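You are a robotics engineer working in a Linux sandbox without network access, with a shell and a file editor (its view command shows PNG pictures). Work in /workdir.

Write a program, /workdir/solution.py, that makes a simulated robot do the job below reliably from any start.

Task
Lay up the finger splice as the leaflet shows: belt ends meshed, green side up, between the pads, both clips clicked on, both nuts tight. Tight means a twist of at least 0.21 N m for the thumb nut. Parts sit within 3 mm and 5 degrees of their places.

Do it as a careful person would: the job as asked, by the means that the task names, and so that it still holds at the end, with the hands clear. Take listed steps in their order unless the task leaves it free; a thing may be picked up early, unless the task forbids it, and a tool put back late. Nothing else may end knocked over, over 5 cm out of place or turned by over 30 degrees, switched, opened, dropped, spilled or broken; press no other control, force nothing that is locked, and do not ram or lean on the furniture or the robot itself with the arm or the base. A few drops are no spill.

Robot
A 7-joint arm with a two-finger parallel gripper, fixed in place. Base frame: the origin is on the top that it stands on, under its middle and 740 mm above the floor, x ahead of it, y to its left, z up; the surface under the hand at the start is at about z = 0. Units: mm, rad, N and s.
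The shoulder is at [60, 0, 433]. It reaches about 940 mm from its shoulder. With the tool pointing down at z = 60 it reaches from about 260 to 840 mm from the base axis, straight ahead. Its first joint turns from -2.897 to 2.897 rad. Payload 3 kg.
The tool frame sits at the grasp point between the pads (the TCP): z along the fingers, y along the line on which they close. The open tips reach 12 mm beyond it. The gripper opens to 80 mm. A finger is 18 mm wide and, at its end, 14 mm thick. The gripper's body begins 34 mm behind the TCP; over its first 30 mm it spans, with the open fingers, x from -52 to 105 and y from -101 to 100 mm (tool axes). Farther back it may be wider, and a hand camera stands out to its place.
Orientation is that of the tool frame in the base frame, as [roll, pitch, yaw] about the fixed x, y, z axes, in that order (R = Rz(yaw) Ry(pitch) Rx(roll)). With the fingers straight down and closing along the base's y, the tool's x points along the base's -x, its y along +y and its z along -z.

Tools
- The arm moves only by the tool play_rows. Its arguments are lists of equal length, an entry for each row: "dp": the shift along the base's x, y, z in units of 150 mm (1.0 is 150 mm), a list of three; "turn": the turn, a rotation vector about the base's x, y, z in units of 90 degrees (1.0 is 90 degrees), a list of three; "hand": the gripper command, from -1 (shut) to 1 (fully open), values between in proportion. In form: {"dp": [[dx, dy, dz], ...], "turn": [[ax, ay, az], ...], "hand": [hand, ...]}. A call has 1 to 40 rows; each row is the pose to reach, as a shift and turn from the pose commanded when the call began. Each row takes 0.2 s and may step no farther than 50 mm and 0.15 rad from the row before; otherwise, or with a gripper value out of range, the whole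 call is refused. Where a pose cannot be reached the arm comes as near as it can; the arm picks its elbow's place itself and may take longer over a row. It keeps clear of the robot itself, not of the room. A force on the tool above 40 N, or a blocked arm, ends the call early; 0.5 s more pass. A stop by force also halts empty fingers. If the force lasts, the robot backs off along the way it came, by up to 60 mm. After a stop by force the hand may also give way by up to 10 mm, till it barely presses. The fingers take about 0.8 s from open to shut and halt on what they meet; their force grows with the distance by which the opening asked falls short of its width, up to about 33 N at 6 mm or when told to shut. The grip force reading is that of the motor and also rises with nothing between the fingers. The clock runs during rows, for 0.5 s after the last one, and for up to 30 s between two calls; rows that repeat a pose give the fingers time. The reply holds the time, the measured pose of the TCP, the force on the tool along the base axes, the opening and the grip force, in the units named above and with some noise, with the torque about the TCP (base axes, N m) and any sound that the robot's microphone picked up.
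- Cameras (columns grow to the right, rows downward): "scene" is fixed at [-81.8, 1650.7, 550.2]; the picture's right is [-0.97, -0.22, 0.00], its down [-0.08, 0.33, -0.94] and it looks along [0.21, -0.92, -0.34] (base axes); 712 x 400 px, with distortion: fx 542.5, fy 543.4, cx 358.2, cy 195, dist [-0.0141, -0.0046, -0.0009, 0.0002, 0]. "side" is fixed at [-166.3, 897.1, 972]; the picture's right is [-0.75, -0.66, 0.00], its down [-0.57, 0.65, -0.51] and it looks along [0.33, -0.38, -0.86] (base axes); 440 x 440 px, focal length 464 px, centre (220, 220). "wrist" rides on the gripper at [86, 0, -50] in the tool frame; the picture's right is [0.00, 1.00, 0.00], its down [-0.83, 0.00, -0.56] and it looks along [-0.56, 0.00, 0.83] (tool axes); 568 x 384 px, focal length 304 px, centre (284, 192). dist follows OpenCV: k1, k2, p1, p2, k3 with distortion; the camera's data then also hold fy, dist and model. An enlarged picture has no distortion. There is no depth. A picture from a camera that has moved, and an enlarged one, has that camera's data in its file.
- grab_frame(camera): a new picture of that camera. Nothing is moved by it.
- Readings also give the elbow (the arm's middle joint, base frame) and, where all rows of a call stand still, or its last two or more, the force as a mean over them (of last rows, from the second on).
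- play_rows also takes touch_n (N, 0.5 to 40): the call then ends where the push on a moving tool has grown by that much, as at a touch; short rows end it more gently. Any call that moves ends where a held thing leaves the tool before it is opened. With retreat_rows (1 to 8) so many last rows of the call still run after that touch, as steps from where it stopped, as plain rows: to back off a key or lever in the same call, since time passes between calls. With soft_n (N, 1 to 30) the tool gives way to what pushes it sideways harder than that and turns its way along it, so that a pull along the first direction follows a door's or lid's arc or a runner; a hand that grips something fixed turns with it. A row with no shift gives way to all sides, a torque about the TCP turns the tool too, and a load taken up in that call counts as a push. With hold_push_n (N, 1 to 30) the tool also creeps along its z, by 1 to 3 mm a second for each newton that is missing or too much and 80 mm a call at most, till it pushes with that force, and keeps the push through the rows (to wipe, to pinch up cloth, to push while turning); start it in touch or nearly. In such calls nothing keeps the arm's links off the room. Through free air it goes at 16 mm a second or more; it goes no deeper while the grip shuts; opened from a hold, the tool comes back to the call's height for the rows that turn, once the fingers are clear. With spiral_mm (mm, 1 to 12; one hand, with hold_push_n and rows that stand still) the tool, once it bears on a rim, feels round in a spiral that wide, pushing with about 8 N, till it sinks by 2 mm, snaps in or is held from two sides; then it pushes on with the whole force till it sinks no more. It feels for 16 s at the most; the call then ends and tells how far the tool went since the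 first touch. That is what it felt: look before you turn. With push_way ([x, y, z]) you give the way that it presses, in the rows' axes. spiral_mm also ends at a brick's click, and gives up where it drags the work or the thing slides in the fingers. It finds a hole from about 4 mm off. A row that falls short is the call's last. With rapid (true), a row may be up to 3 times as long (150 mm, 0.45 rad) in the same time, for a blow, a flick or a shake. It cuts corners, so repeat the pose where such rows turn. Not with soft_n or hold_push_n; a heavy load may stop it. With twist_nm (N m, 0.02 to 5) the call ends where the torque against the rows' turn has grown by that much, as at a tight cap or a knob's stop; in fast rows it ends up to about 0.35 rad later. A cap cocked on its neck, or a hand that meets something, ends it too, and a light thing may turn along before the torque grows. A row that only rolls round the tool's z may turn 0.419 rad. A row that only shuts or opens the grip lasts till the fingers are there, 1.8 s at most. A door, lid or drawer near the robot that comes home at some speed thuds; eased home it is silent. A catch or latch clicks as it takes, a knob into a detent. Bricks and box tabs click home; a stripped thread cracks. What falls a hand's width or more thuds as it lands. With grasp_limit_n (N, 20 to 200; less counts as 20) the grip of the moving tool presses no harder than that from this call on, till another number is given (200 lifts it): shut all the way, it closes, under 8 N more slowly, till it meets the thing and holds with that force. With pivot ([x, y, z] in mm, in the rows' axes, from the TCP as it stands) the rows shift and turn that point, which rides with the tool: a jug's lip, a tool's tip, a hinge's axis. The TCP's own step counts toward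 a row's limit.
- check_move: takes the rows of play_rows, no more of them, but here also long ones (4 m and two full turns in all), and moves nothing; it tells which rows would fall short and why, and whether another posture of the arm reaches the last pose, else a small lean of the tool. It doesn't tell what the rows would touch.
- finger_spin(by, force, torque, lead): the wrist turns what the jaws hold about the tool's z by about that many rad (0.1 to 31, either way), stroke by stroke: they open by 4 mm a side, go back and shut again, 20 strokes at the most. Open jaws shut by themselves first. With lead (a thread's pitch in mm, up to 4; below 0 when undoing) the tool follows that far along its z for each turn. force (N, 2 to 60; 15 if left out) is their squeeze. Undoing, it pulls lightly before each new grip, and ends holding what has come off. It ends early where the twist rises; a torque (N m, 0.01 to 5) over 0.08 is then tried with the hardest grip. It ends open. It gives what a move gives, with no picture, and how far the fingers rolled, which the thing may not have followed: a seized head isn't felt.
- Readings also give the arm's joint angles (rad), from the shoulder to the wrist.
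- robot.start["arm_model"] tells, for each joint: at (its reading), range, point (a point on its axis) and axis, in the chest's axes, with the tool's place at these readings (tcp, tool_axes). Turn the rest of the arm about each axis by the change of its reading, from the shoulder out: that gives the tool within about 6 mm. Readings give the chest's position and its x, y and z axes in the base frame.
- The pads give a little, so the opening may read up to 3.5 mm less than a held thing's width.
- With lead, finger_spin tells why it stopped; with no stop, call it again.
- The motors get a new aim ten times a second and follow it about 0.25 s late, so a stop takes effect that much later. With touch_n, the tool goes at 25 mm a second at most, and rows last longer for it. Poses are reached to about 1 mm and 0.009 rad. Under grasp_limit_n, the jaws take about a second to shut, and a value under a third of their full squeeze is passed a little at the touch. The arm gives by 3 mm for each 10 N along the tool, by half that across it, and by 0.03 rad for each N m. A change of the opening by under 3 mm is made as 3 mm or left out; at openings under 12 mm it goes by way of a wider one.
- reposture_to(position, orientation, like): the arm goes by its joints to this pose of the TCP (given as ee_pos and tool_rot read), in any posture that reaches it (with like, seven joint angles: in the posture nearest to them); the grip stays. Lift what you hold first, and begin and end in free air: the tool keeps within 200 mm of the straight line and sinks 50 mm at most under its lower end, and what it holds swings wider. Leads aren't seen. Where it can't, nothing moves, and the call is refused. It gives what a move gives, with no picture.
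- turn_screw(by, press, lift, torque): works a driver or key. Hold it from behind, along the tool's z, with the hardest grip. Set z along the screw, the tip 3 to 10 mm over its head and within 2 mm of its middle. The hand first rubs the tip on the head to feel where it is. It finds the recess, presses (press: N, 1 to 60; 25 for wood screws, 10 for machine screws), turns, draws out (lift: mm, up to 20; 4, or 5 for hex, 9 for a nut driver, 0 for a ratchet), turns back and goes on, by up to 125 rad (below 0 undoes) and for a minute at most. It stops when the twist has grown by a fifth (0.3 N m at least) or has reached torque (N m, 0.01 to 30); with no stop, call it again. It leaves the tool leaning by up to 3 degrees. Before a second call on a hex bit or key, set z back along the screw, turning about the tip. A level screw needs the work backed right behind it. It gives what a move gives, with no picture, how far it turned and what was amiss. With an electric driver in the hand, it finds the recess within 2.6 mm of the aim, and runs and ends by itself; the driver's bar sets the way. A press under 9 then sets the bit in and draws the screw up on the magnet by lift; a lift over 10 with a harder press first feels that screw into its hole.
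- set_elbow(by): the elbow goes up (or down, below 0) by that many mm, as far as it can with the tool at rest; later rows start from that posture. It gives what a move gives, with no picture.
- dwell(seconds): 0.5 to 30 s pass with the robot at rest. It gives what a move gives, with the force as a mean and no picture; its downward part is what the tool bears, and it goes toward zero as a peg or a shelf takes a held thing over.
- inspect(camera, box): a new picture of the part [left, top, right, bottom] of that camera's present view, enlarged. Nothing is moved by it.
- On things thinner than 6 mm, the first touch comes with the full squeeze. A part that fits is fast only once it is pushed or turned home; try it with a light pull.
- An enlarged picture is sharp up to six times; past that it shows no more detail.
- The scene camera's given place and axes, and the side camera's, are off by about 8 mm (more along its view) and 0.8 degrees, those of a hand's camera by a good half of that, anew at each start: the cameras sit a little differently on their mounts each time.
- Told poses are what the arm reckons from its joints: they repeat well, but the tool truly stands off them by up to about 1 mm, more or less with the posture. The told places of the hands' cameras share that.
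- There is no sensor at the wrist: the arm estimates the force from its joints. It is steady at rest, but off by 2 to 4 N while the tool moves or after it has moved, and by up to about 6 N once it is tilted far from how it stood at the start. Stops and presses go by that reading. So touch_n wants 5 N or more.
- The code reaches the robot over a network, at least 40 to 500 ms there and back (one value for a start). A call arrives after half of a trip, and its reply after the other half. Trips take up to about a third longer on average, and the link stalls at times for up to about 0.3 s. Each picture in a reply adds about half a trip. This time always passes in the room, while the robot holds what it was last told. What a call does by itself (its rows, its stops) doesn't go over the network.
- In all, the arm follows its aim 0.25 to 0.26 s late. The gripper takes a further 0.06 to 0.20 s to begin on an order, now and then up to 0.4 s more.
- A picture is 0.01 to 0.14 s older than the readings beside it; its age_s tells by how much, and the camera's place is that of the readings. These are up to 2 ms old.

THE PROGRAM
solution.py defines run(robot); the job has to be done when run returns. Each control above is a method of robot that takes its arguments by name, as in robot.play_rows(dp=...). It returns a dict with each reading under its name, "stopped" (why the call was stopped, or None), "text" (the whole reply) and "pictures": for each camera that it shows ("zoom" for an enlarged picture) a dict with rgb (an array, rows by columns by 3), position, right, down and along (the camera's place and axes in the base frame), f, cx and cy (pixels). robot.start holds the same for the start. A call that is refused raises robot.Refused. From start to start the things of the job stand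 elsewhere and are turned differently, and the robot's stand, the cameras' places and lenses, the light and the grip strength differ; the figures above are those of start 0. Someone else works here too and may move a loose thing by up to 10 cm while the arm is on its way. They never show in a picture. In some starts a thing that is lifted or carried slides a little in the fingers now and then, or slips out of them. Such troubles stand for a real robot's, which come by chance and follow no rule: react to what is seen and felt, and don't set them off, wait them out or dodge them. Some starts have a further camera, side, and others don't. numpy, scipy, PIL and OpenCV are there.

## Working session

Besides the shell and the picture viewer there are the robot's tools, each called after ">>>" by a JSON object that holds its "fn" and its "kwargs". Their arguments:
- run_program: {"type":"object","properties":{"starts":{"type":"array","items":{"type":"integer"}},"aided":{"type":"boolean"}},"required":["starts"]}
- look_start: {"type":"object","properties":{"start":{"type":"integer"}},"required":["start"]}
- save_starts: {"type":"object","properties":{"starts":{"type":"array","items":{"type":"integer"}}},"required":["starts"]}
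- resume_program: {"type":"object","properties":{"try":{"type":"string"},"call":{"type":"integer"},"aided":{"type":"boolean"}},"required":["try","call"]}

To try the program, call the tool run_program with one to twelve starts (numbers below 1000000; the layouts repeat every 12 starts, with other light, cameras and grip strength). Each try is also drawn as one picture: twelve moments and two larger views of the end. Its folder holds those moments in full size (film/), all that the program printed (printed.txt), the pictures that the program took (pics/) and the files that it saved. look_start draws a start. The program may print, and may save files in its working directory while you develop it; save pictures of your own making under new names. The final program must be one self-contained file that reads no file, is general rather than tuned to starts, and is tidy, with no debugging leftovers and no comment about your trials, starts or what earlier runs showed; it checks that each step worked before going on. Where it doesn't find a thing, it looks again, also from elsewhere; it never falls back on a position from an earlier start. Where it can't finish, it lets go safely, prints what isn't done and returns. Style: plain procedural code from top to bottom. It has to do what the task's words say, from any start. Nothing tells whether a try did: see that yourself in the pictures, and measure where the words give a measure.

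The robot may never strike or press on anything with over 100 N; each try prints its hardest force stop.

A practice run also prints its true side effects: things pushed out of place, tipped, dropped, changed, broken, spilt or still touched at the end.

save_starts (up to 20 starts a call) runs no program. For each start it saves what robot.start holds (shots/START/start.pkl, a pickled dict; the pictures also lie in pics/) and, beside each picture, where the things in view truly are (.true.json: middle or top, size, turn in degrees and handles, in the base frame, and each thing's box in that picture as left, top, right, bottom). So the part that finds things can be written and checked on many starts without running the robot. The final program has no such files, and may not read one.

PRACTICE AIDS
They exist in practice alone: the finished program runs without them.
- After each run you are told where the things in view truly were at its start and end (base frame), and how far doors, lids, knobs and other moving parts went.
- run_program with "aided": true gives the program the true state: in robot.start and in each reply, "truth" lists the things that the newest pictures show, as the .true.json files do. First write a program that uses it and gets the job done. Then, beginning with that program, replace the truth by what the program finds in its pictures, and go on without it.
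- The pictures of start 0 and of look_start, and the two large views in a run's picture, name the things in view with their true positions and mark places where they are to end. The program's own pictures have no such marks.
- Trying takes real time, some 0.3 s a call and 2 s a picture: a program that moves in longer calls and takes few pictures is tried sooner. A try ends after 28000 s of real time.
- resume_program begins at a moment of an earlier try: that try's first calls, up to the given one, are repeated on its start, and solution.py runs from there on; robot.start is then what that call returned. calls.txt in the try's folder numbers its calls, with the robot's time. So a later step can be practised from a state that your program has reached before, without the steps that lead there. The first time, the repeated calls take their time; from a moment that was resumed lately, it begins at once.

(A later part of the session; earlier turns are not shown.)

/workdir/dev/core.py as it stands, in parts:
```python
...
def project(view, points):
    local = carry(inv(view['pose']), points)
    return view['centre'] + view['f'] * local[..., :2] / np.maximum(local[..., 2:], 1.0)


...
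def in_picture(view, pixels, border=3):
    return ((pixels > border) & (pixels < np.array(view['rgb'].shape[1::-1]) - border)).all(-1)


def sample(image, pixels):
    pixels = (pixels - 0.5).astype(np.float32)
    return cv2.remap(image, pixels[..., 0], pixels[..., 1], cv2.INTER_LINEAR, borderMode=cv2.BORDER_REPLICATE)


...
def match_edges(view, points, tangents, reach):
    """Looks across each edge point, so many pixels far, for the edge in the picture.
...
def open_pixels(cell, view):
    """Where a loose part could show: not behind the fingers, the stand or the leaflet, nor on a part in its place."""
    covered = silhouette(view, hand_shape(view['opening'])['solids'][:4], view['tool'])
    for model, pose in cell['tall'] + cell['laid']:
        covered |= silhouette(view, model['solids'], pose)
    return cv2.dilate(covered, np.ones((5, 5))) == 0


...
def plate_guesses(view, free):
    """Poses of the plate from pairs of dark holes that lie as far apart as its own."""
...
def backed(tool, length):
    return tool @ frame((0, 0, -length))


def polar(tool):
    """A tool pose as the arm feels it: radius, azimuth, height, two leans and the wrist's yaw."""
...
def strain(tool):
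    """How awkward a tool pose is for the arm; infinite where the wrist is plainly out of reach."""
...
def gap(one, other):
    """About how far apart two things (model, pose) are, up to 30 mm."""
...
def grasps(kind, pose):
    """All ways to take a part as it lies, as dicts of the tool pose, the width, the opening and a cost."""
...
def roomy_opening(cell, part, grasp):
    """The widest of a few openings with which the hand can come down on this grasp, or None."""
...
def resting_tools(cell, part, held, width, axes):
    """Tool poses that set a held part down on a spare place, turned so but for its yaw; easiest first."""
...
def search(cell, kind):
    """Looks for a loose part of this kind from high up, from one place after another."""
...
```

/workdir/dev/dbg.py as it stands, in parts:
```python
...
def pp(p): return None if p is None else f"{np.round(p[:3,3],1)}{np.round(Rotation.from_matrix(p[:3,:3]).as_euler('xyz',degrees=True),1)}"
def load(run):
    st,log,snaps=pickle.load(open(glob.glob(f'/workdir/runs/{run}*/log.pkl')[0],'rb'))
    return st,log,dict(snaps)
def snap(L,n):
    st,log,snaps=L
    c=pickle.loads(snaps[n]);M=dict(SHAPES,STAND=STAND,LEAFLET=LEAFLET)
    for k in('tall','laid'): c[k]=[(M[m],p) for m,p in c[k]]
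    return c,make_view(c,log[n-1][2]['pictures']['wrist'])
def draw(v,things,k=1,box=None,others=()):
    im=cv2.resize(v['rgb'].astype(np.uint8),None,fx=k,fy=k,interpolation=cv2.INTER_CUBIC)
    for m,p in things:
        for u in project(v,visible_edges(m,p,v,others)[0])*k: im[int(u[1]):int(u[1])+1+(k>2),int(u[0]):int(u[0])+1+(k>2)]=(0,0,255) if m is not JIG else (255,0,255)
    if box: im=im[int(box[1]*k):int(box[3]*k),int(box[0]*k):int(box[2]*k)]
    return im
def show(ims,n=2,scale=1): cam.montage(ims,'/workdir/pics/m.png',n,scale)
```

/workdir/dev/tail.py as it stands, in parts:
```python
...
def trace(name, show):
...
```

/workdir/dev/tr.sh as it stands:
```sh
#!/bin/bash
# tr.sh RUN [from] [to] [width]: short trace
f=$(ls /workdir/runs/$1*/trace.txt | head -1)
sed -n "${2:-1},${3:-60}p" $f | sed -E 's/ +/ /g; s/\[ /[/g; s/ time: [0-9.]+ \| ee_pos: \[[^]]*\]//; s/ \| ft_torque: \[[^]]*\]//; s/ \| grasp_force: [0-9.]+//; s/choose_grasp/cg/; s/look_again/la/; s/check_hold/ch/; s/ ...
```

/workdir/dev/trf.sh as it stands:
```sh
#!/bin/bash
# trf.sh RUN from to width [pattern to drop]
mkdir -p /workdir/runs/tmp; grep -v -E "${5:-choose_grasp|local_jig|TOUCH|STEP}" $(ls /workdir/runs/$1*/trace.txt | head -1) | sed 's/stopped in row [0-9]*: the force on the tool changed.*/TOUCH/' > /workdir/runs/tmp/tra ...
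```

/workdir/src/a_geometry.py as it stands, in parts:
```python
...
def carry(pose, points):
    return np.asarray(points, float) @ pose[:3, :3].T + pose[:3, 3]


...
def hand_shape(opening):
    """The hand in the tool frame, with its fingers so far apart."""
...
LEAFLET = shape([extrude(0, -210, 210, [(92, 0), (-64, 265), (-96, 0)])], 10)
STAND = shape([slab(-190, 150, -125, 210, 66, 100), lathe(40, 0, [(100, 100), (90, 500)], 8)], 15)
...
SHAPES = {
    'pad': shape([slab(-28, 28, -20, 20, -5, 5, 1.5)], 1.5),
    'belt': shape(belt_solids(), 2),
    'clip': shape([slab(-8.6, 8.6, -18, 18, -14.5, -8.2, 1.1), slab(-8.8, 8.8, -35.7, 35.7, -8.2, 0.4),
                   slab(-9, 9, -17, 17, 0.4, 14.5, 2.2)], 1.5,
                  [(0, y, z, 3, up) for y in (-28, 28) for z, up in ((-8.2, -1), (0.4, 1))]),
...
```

```bash
cd /workdir; cat > /tmp/t3.py <<'E'
import sys; sys.path.insert(0,'/workdir/dev')
from dbg import *
ims=[]
L=load('020_start21')
for n in (112,113,114,115,116,146,147,148,149,192,193,194,195):
    k,kw,r=L[1][n-1]
    print(n,k,len(kw.get('dp',[])),r['time'],r['ee_pos'],r['grip_width'],r['grasp_force'],r['ft_force'],[l for l in r['text'].split('\n') if 'sound' in l or 'heard' in l])
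for n in (110,120,129,143,153,162,174):
    c,v=snap(L,n)
    ims.append(draw(v,[],1))
L=load('020_start23')
c,v=snap(L,218);ims.append(draw(v,[(SHAPES['plate'],[p for p in c['loose'] if p['kind']=='plate'][0]['pose'])],1))
print(plate_guesses(v,open_pixels(c,v)))
L=load('020_start14')
c,v=snap(L,91);ims.append(draw(v,[],1))
show(ims,3,0.9)
E
python3 /tmp/t3.py; grep -E '^\[(9[0-9]|10[0-3]) ' runs/020_start14/trace.txt | cut -c1-250 | head -8;  grep -E '^\[(8[4-8]) ' runs/020_start13/trace.txt | cut -c1-150; grep -B4 -A3 'left the tool' runs/020_start19/trace.txt | cut -c1-150
```

```text
112 play_rows 5 202.2 [717.6, -382.6, 38.7] 80.0 0.0 [0.5, 1.8, 0.3] []
113 play_rows 7 204.2 [712.4, -391.6, 16.6] 80.0 0.0 [2.1, 1.1, 0.6] []
114 play_rows 5 206.1 [712.6, -391.5, 16.6] 71.6 29.1 [2.1, 1.1, 0.7] []
115 play_rows 7 208.3 [721.7, -375.0, 72.8] 4.9 0.1 [1.2, 1.0, 0.3] []
116 play_rows 5 210.6 [721.8, -375.0, 73.0] 80.0 0.0 [1.7, -0.2, 0.5] []
146 play_rows 7 255.6 [472.2, -44.1, 16.9] 80.0 0.0 [0.1, 0.3, 0.2] []
147 play_rows 5 257.4 [472.2, -44.1, 16.8] 71.6 29.1 [-0.1, 0.5, 0.2] []
148 play_rows 7 259.5 [455.2, -53.3, 73.4] 31.9 0.1 [-1.2, 0.6, -0.4] []
149 play_rows 5 261.8 [455.3, -53.3, 73.4] 79.5 0.0 [-0.7, 0.6, -0.7] []
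192 play_rows 8 333.1 [477.8, -33.2, 17.2] 80.0 0.1 [0.9, 1.9, 1.0] []
193 play_rows 5 335.0 [478.0, -32.4, 17.0] 71.6 28.9 [2.3, 1.3, 0.9] []
194 play_rows 7 336.6 [484.4, -24.5, 53.8] 0.0 22.1 [0.1, 0.0, -0.7] []
195 play_rows 5 338.9 [484.4, -24.5, 53.8] 80.0 0.0 [0.4, 0.1, -1.0] []
[array([[ -0.07,   1.  ,   0.  , 264.26],
       [ -1.  ,  -0.07,   0.  , -36.16],
       [  0.  ,   0.  ,   1.  ,   6.  ],
       [  0.  ,   0.  ,   0.  ,   1.  ]]), array([[ -0.32,   0.95,   0.  , 270.29],
       [ -0.95,  -0.32,   0.  , -24.49],
       [  0.  ,   0.  ,   1.  ,   6.  ],
       [  0.  ,   0.  ,   0.  ,   1.  ]]), array([[   0.72,    0.7 ,    0.  ,  385.83],
       [  -0.7 ,    0.72,   -0.  , -191.73],
       [  -0.  ,    0.  ,    1.  ,    6.  ],
       [   0.  ,    0.  ,    0.  ,    1.  ]])]
[91 184s] look_again True [360.5 288.7   5.2][179.9   0.  165.2] 
[92 184s]   ! check_move would fall short: row 1, 2 (row 1: joint 5, 6 at its end (1 is at the shoulder); short by 18.0 mm and 0.0 rad; another posture of the arm reaches the last pose) 
[93 184s]   ! check_move would fall short: row 1 (row 1: joint 5, 6 at its end (1 is at the shoulder); short by 18.0 mm and 0.0 rad; another posture of the arm reaches the last pose) 
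[94 184s]   ! check_move would fall short: row 1, 2, 3 (row 1: joint 5, 6 at its end (1 is at the shoulder); short by 18.0 mm and 0.0 rad; another posture of the arm reaches the last pose) 
[95 184s]   ! check_move would fall short: row 1 (row 1: joint 5, 6 at its end (1 is at the shoulder); short by 18.0 mm and 0.0 rad; another posture of the arm reaches the last pose) 
[96 184s]   ! check_move would fall short: row 1, 2, 3, 4 (row 1: joint 5, 6 at its end (1 is at the shoulder); short by 18.0 mm and 0.0 rad; another posture of the arm reaches the last pose) 
[97 184s]   ! check_move would fall short: row 1, 2, 3, 4, 5, 6, 7, 8, 9, 10, 11, 12, 13 (row 1: joint 5, 6 at its end (1 is at the shoulder); short by 18.0 mm and 0.0 rad; another posture of the arm reaches the last pose) 
[98 184s]   ! check_move would fall short: row 1, 2 (row 1: joint 5, 6 at its end (1 is at the shoulder); short by 18.0 mm and 0.0 rad; another posture of the arm reaches the last pose) 
[84 149s] check_hold True [ 0.1  0.1 11.2][ -0.6  -0.4 -89.8] sup 1.00 
[87 153s]   ! play_rows stopped in row 6: the held thing left the tool; the commanded pose is now the measured one [1.9, 0.1, -2.4]
[88 153s] choose_grasp pad polar [301.08  42.24  16.53  -0.01   0.   -60.97] w 56 open 78 cost 0.0 final True 
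[30 66s] look_again True [ 77.8 309.4   5.2][ 0.   0.1 55.6] 
[31 66s] choose_grasp pad polar [309.95  86.7   16.7    0.04   0.06 148.91] w 40 open 62 cost 10.0 final False 
[35 75s] pick_up True opening 37.3 held [ 0.   0.3 11.7][179.9   0.   -0.1] 
[36 75s] check_hold True [ 1.1  0.1 10.3][179.5   0.8   0.2] sup 1.00 
[38 77s]   ! play_rows stopped in row 8: the held thing left the tool; the commanded pose is now the measured one [0.7, 0.8, -0.4]
[38 77s] travel FAILED to [ 43.8 469.8  60.3][-179.5    0.8  -34.5] at [ 66.3 381.1  69.3][-179.9    0.2   15.7] 
[38 77s] set_down [198.8  75.    5. ][ 0.   0.1 78.9] 
[39 77s] choose_grasp pad polar [160.23  27.68  19.38  28.17  35.1  -38.83] w 56 open 78 cost 3.8 final True 
```

View /workdir/pics/m.png

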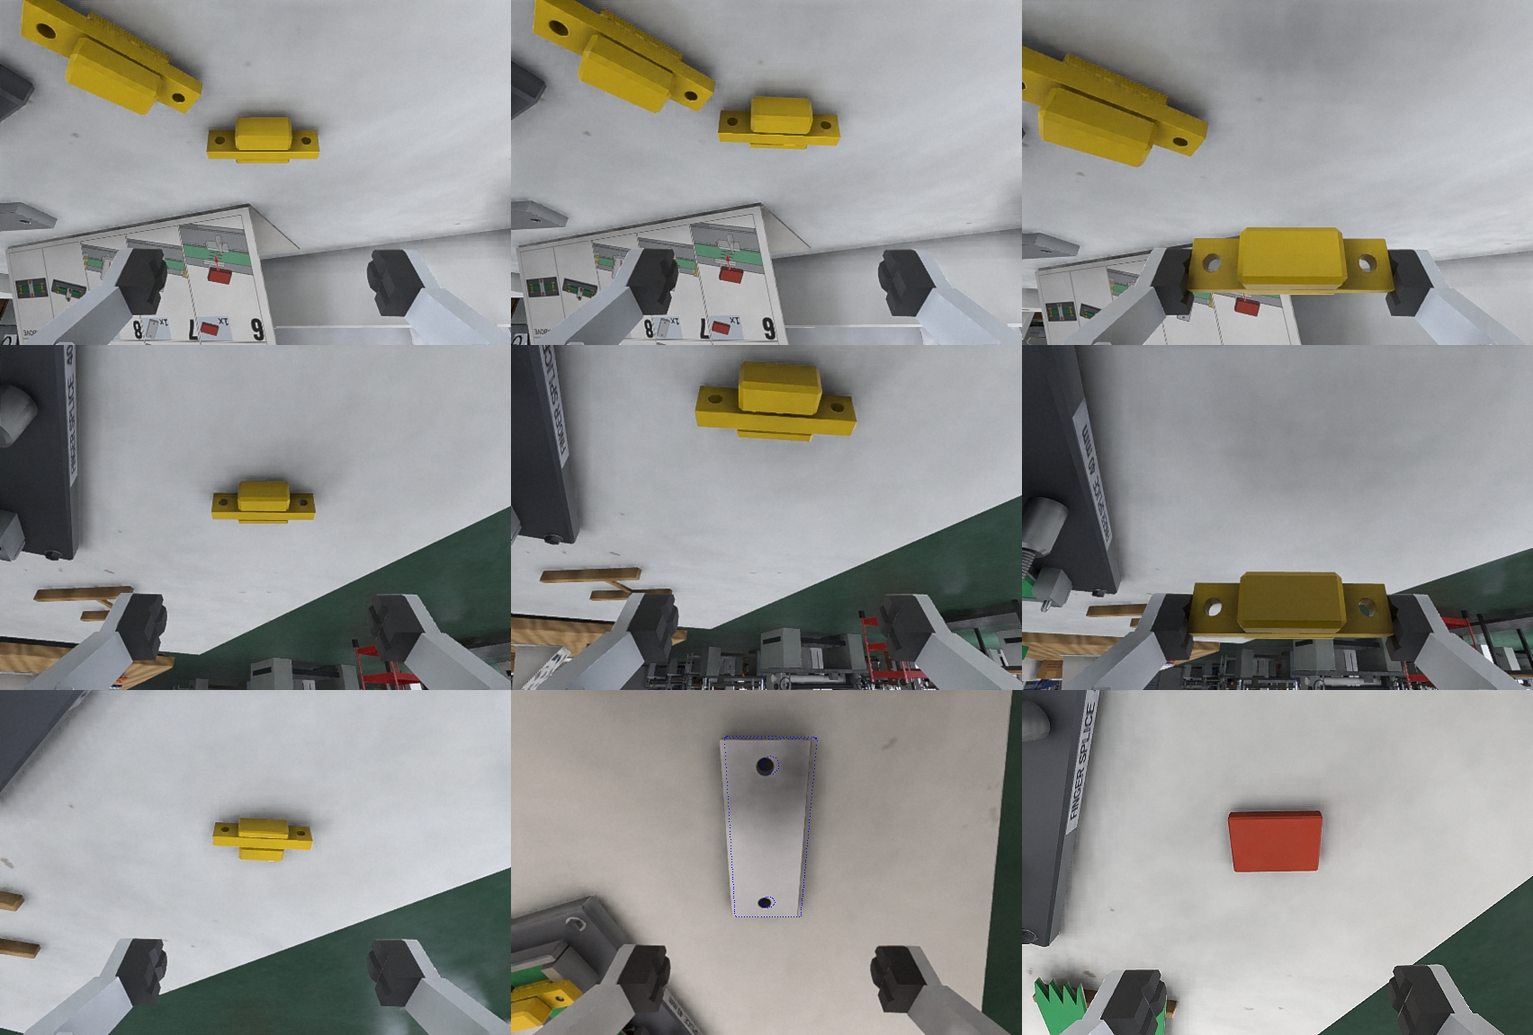

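```bash
cd /workdir; cat > /tmp/t4.py <<'E'
import sys; sys.path.insert(0,'/workdir/dev')
from dbg import *
L=load('020_start14')
am=L[0]['arm_model']; print(am)
key=[k for k in L[0] if 'joint' in k][0]; print(list(L[0].keys()))
for n in list(range(82,92))+[176,177,178,180,183,184]:
    k,kw,r=L[1][n-1]
    if key in r: print(n,k,np.array(r['ee_pos']),np.array(r[key]),r['elbow'])
print(L[1][91][1], L[1][91][2]['text'])
E
python3 /tmp/t4.py; dev/trf.sh 020_start23 1 200 150 'STEP|local_jig|check_move' | sed -n '/clip done/,/clip done/p' | grep -E 'cg|set_down|pick_up'|head -20; dev/trf.sh 020_start20 1 200 150 'STEP|local_jig|check_move' | sed -n '/clip done/,/clip done/p' | grep -E 'cg|set_down|pick_up'|head -12
```

```text
{'at': [0.16773, -0.26512, -0.53425, 2.57244, -0.18518, 0.80791, -0.22323], 'range': [[-2.86234, 2.86234], [-1.72788, 1.72788], [-2.86234, 2.86234], [0.10472, 3.03687], [-2.86234, 2.86234], [-0.57596, 3.12414], [-3.64774, 2.07694]], 'point': [[60.0, 0.0, 0.0], [60.0, 0.0, 0.0], [-21.6, -13.8, 305.0], [53.0, -43.8, 323.6], [374.9, -132.0, 116.6], [374.9, -132.0, 116.6], [460.7, -151.4, 9.6]], 'axis': [[0.0, 0.0, 1.0], [-0.167, 0.986, 0.0], [-0.2583, -0.0437, 0.9651], [0.3408, 0.9306, 0.1334], [0.7047, -0.1589, -0.6915], [0.2204, 0.9754, 0.0004], [-0.0005, 0.0005, -1.0]], 'slides': [False, False, False, False, False, False, False], 'tcp': [460.6, -151.3, -90.4], 'tool_axes': [[-1.0, -0.001, 0.0005], [-0.001, 1.0, 0.0005], [-0.0005, 0.0005, -1.0]]}
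['stopped', 'text', 'time', 'ee_pos', 'tool_rot', 'ft_force', 'ft_torque', 'grip_width', 'grasp_force', 'joint angles', 'elbow', 'chest position', 'chest axes', 'pictures', 'arm_model']
82 play_rows [363.4 299.4  32.9] [ 0.3   0.76  0.4   2.27 -0.89  0.59  0.17] [312.0, 111.1, 609.2]
83 play_rows [368.2 318.1 100.3] [ 0.23  0.6   0.53  2.31 -0.74  0.69  0.07] [282.1, 95.1, 653.0]
85 play_rows [368.6 317.9 360.6] [-0.03 -0.31  0.82  2.5   0.29  0.89 -0.73] [16.9, 62.1, 751.0]
86 reposture_to [350.5 251.9 360.2] [ 0.19 -0.46  0.53  2.68  0.29  0.89 -0.82] [-24.0, 26.0, 746.9]
87 play_rows [350.8 251.5 105.4] [ 0.53  0.41  0.16  2.55  2.35  0.35 -2.98] [227.0, 113.1, 690.1]
90 play_rows [360.1 287.6 112.1] [ 0.28  0.77  0.67  2.12  2.22 -0.57 -2.82] [302.0, 122.0, 615.1]
176 play_rows [359.8 287.7 181.6] [ 0.53  0.52  0.32  2.08  2.85 -0.57 -3.41] [243.0, 135.9, 667.2]
177 reposture_to [379.  117.7 601.4] [ 0.33 -0.47  0.02  2.06  0.01  1.84 -0.01] [-5.9, -21.0, 752.0]
180 play_rows [277.1 -66.3 110.9] [-0.94  0.49  0.84  3.03  1.03 -0.42 -0.05] [226.2, -123.0, 686.1]
183 play_rows [276.6 -66.2  41.1] [-0.52  0.73  0.26  2.97  0.33 -0.57  0.5 ] [305.9, -117.0, 614.2]
184 play_rows [277.  -65.9  28.5] [-0.24  0.77 -0.06  2.95 -0.07 -0.58  0.88] [329.8, -70.1, 602.0]
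{'dp': [[-3.789561257387201e-16, 0.0, 0.588429011079763], [0.00192362850294406, 0.004687699038879979, 0.588429011079763], [0.00192362850294406, 0.0046876990388796, 2.2186939343384893e-05], [0.002202791718705915, 0.005458728261923322, -0.6333106155373225]], 'turn': [[-1.0843929985409068e-19, 7.506110362476446e-19, -2.334630270753416e-16], [-0.0002919183772141993, 0.0004941581910407363, 0.0015952148142900286], [-0.00029191837721419944, 0.0004941581910407361, 0.001595214814290019], [-0.00029191837721419944, 0.0004941581910407361, 0.001595214814290019]], 'hand': [1.0, 1.0, 1.0, 1.0]} would fall short: row 1, 2 (row 1: joint 5, 6 at its end (1 is at the shoulder); short by 18.0 mm and 0.0 rad; another posture of the arm reaches the last pose)
[141 256s] cg clip polar [817.74 -30.32 17.01 -14.84 -26.18 -29.77] w 29 open 51 cost 13.1 final False 
[144 261s] cg clip polar [818.03 -30.32 17.02 -14.84 -26.15 -29.65] w 29 open 51 cost 13.1 final False 
[148 270s] pick_up True opening 27.9 held [2.2 -0.2 7.6][-90. -59.9 -0.1] 
[156 286s] set_down [470.3 -45.2 9.3][12.9 89.9 133. ] 
[157 286s] cg clip polar [414.04 -6.52 17.02 -19.99 -14.83 -53.37] w 72 open 80 cost 13.1 final False 
[162 297s] cg clip polar [414.62 -6.46 16.99 -20.12 -14.86 -53.61] w 72 open 80 cost 13.1 final False 
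[166 306s] pick_up True opening 71.4 held [5.4 0.2 5.9][-179.9 -65. 0. ] 
[174 321s] set_down [469.6 -45.8 20.3][0.1 6.4 -149.9] 
[175 321s] cg clip polar [410.88 -6.51 34.25 3.72 -5.24 36.64] w 34 open 56 cost 0.0 final True 
[180 330s] cg clip polar [418.93 -6.12 28.58 -0.02 0.03 41.7 ] w 34 open 56 cost 0.0 final True 
[184 339s] pick_up True opening 33.3 held [-0.2 -0.2 13.5][-179.9 0. 0.2] 
[107 201s] cg clip polar [774.3 32.4 16.76 20.17 -14.8 53.82] w 72 open 80 cost 13.1 final False 
[110 205s] cg clip polar [774.5 32.35 16.74 20.22 -14.74 53.96] w 72 open 80 cost 13.1 final False 
[114 214s] pick_up True opening 71.8 held [5.4 0.2 6. ][179.6 -65.1 0.2] 
[122 226s] set_down [363.8 442.2 15.8][-0.3 8.1 -93.4] 
[123 226s] cg clip polar [534.83 55.39 29.62 4.51 -6.77 31.27] w 34 open 56 cost 0.0 final True 
[126 230s] cg clip polar [541.78 55.86 28.54 -0.03 0.06 30.94] w 34 open 56 cost 0.0 final True 
[130 239s] pick_up True opening 33.2 held [0.4 0.3 13.6][180. 0.2 -0.2] 
```

```bash
cd /workdir; ls dev; cat > /tmp/t5.py <<'E'
import sys; sys.path.insert(0,'/workdir/dev')
from dbg import *
c=pickle.load(open('/workdir/runs/020_start18/cell_0.pkl','rb'));M=dict(SHAPES,STAND=STAND,LEAFLET=LEAFLET)
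for k in('tall','laid'): c[k]=[(M[m],p) for m,p in c[k]]
print(c['spare'],pp(c['jig']))
for part in c['loose']:
    print(part['kind'],pp(part['pose']))
    if part['kind']!='pad': continue
    G=[g for g in grasps('pad',part['pose']) if strain(g['tool'])<np.inf]
    ok=[g for g in G if roomy_opening(c,part,g)]
    print(len(G),len(ok))
    for g in sorted(ok,key=lambda g:g['cost'])[:5]: print('  ',polar(g['tool'])*[1,1,1,57.3,57.3,1],g['width'],g['cost'],strain(g['tool']),len(list(resting_tools(c,part,inv(g['tool'])@part['pose'],g['width'],part['pose'][:3,:3]))))
E
python3 /tmp/t5.py; python3 - <<'E'
import re,glob
import numpy as np
for f in sorted(glob.glob('/workdir/runs/020*/trace.txt')):
    t=open(f).read().split('\n')
    known=[np.array(list(map(float,m.split()))) for m in re.findall(r'(?:pad|belt|clip|plate|nut)\[([^\]]*)\]',t[0]+t[1]+t[2])]
    for l in t:
        m=re.search(r'set_down \[([^\]]*)\]',l)
        if m: known.append(np.array(list(map(float,m.group(1).split()))))
        m=re.search(r'look_again True \[([^\]]*)\]',l)
        if m:
            p=np.array(list(map(float,m.group(1).split())))
            if known and min(np.linalg.norm((p-k)[:2]) for k in known)>15: print(f[-18:-10],l[:70])
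            known.append(p)
E
```

```text
ba0.py
ba1.py
ba2.py
base.py
cam.py
core.py
dbg.py
dims.py
geo.py
mk.sh
resume.sh
sub.py
t_cal.py
t_leaf.py
t_survey.py
tail.py
tail_cal.py
tail_touch.py
tr.sh
trf.sh
truth.py
[array([342.23, 279.54,   0.  ]), array([391.64, 329.12,   0.  ]), array([370.56, 251.31,   0.  ]), array([419.97, 300.89,   0.  ]), array([530.11,  -6.51,   0.  ]), array([480.7 , -56.09,   0.  ]), array([ 431.29, -105.68,    0.  ])] [409.7  85.2   1.3][ 0.1 -0.1 45.1]
pad [190.   21.3   5. ][ 0.   0.  60.8]
36 0
pad [ 142.  -132.4    5. ][-0.   0.  68.2]
48 0
belt [632.  287.3  16.5][   0.    -0.  -154.2]
belt [597.  353.   16.5][  -0.    -0.  -154.4]
clip [576.1  98.1  14.5][-0.   0.1 22.2]
clip [680.4 124.5   9. ][-166.8   90.   -59.3]
plate [463.2 -50.3   6.3][-0.1  0.2 30.1]
nut [  97.3 -220.5    9. ][0.  0.  0.8]
nut [ 243.1 -213.1    9. ][ 0.  -0.   0.1]Traceback (most recent call last):
  File "<stdin>", line 5, in <module>
ValueError: could not convert string to float: '56s'
```

```bash
cd /workdir; cat >> /tmp/t5.py <<'E'
for part in c['loose'][:2]:
    G=[g for g in grasps('pad',part['pose']) if strain(g['tool'])<np.inf]
    rows=[]
    for g in G:
        hand=hand_shape(g['width']+8)
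        gs=min(gap((hand,backed(g['tool'],b)),(STAND,np.eye(4))) for b in (0,15,40,95))
        low=carry(g['tool'],hand['corners'])[:,2].min()
        rows.append((round(gs,1),round(low,1),round(gap((hand_shape(g['width']+3),g['tool']),(SHAPES['pad'],part['pose'])),1),g['width'],round(g['cost'],1),round(strain(g['tool']),1),list(np.round(polar(g['tool'])*[1,1,1,57.3,57.3,1]).astype(int).tolist())))
    for r in sorted(rows,reverse=True)[:8]: print(*r)
    print()
from PIL import Image
L=load('020_start18')
ims=[cv2.resize(L[0]['pictures']['scene']['rgb'][100:300,280:560],None,fx=2.5,fy=2.5)]
ns=sorted(L[2]); 
for n in ns[:4][1:3]+ns[-1:]:
    c2,v=snap(L,n); ims.append(draw(v,[(STAND,np.eye(4))],1.25))
show(ims,2)
E
python3 /tmp/t5.py | tail -18
```

```text
13.4 4.5 1.5 56 6.1 0.0 [142, 6, 19, 30, 42, -35]
11.5 4.5 1.5 56 5.5 0.0 [141, 6, 19, 26, 37, -35]
8.2 4.5 1.5 56 4.3 0.0 [135, 8, 19, 32, 41, -38]
6.6 4.5 1.5 56 5.0 0.9 [141, 6, 20, 22, 31, -36]
5.3 4.5 1.5 56 3.8 0.1 [134, 8, 19, 28, 36, -38]
4.5 -0.3 1.5 56 4.7 1.4 [141, 6, 20, 20, 28, 144]
4.0 4.5 1.5 56 6.1 0.0 [127, 11, 19, 33, 40, -40]
2.1 4.5 1.5 56 4.3 2.1 [141, 6, 19, 17, 24, 144]

11.5 4.5 1.5 56 6.1 0.0 [166, -56, 19, -29, 43, 34]
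9.6 4.5 1.5 56 4.3 0.0 [159, -57, 19, -30, 42, 36]
8.4 4.5 1.5 56 5.5 0.0 [166, -56, 19, -25, 37, 34]
6.9 4.5 1.5 56 6.1 0.0 [151, -59, 19, -32, 41, 38]
6.6 4.5 1.5 40 15.9 0.0 [168, -64, 19, 39, 35, -48]
6.4 4.5 1.5 56 3.8 0.0 [158, -58, 19, -26, 37, 36]
6.2 4.5 1.5 56 5.0 0.1 [165, -56, 20, -21, 32, 34]
5.0 4.5 1.5 56 3.2 0.4 [158, -58, 20, -22, 31, 36]
```

View /workdir/pics/m.png

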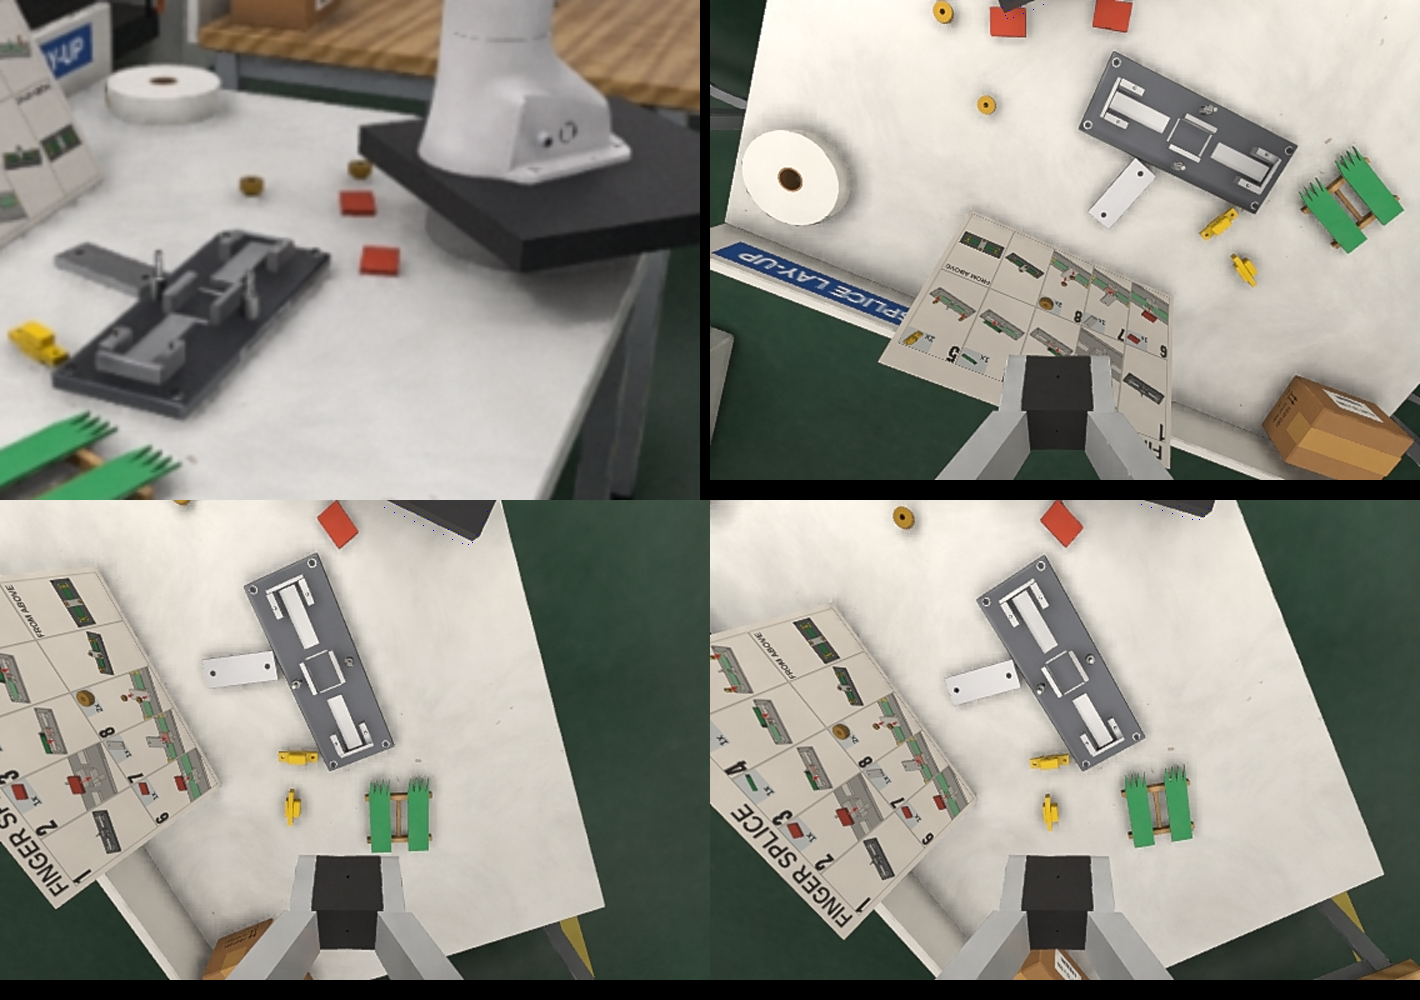

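```bash
cd /workdir; cat > /tmp/t6.py <<'E'
import sys; sys.path.insert(0,'/workdir/dev')
from dbg import *
ims=[]
x,y=np.meshgrid(np.arange(-100,260,1.0),np.arange(300,-260,-1.0))
for s in range(12,24):
    L=load(f'020_start{s}')
    ns=sorted(L[2]); cl,_=snap(L,ns[-1])
    best=np.zeros(x.shape+(3,),np.float32);w=np.zeros(x.shape,np.float32)
    for n in ns:
        c,v=snap(L,n); v['pose']=v['tool']@cl['mount']
        if v['pose'][2,3]<400: continue
        g=np.stack([x,y,np.full_like(x,100)],-1);p=project(v,g);m=in_picture(v,p,0)
        best+=sample(v['rgb'],p)*m[...,None];w+=m
    im=np.uint8(best/np.maximum(w,1)[...,None]+(w==0)[...,None]*np.array([0,0,120]))
    cv2.rectangle(im,(-90,90),(250,425),(255,0,255),1);cv2.putText(im,str(s),(5,25),0,0.8,(255,255,0),2)
    ims.append(im)
show(ims,6,0.72)
E
python3 /tmp/t6.py
```

```text
(no output)
```

View /workdir/pics/m.png

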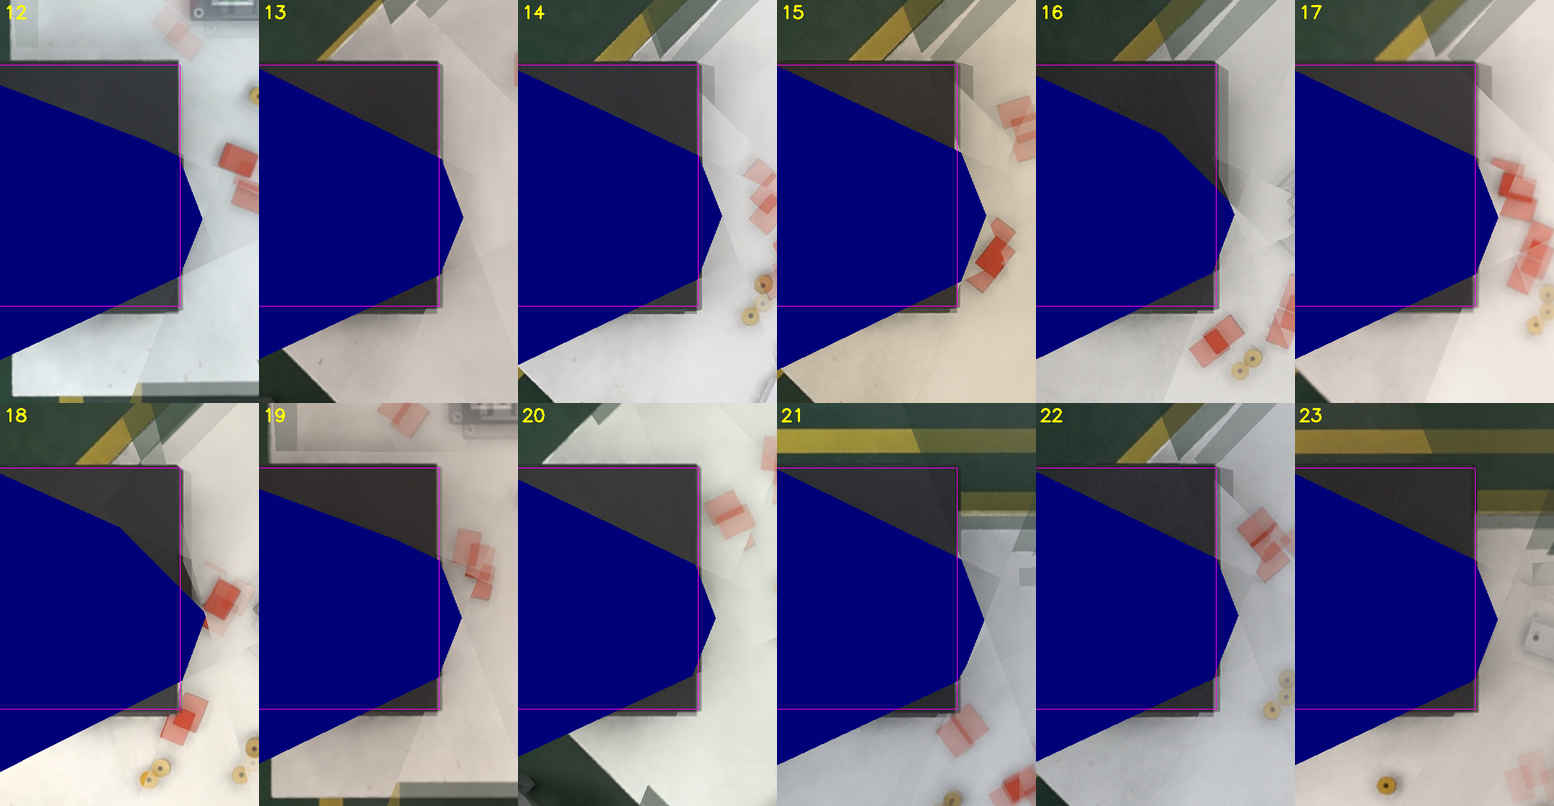

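```bash
cd /workdir; cat > /tmp/t7.py <<'E'
import sys; sys.path.insert(0,'/workdir/dev')
from dbg import *
V=[]
for s in range(12,24):
    L=load(f'020_start{s}')
    ns=sorted(L[2]); cl,_=snap(L,ns[-1])
    for n in ns:
        c,v=snap(L,n); v['pose']=v['tool']@cl['mount']
        pts=carry(np.eye(4),STAND['points'][STAND['points'][:,2]<=100])
        if (in_picture(v,project(v,pts))&(carry(inv(v['pose']),pts)[:,2]>50)).sum()>12: V.append(v)
print(len(V))
def edges(p):
    x1,y0,y1,z0,z1=p
    t=np.linspace(0.03,0.97,25)[:,None]
    E=[((0,y0,z),(x1,y0,z),(0,-1,0),s) for z,s in((z0,-1),(z1,1))]+[((0,y1,z),(x1,y1,z),(0,1,0),s) for z,s in((z0,-1),(z1,1))]+[((x1,y0,z),(x1,y1,z),(1,0,0),s) for z,s in((z0,-1),(z1,1))]
    return [(np.array(a)*(1-t)+np.array(b)*t,np.tile((np.array(b)-a)/norm(np.array(b)-a),(25,1)),np.array(n),s) for a,b,n,s in E]
p=np.array([150,-128,212,66,100.])
for reach in (8,6,4,3,2):
    obs=[]
    for i,v in enumerate(V):
        eye=v['pose'][:3,3]
        for j,(P,T,n,s) in enumerate(edges(p)):
            if ((eye-P[0])@n>0)==((eye-P[0])[2]*s>0): continue
            m=in_picture(v,project(v,P),10)&(carry(inv(v['pose']),P)[:,2]>50)
            if m.sum()<3: continue
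            ac,miss,st=match_edges(v,P[m],T[m],reach); k=st>15
            if k.any(): obs.append((i,j,np.nonzero(m)[0][k],ac[k],(project(v,P[m])*ac).sum(1)[k]+miss[k]))
    def f(p):
        E=edges(p); return np.concatenate([(project(V[i],E[j][0][m])*ac).sum(1)-d for i,j,m,ac,d in obs])
    r=least_squares(f,p,loss='cauchy',f_scale=reach/3);p=r.x;print(p,len(r.fun),np.median(abs(r.fun)),np.bincount([o[1] for o in obs]))
E
python3 /tmp/t7.py
```

```text
88
[ 146.43 -129.8   214.82   67.78  104.53] 1445 0.4458949277456554 [20  0 25 15 70  1]
[ 146.75 -129.98  215.08   68.15  102.51] 1466 0.3524757218835646 [20  1 24 14 75  2]
[ 146.81 -130.01  215.16   68.26  102.45] 1443 0.3248931005408622 [19  1 24 14 75  2]
[ 146.83 -130.    215.17   68.29  102.45] 1432 0.3172519241133216 [19  1 24 14 74  2]
[ 146.84 -129.89  215.19   68.31  102.44] 1420 0.30305936457637017 [19  1 24 14 74  2]
```

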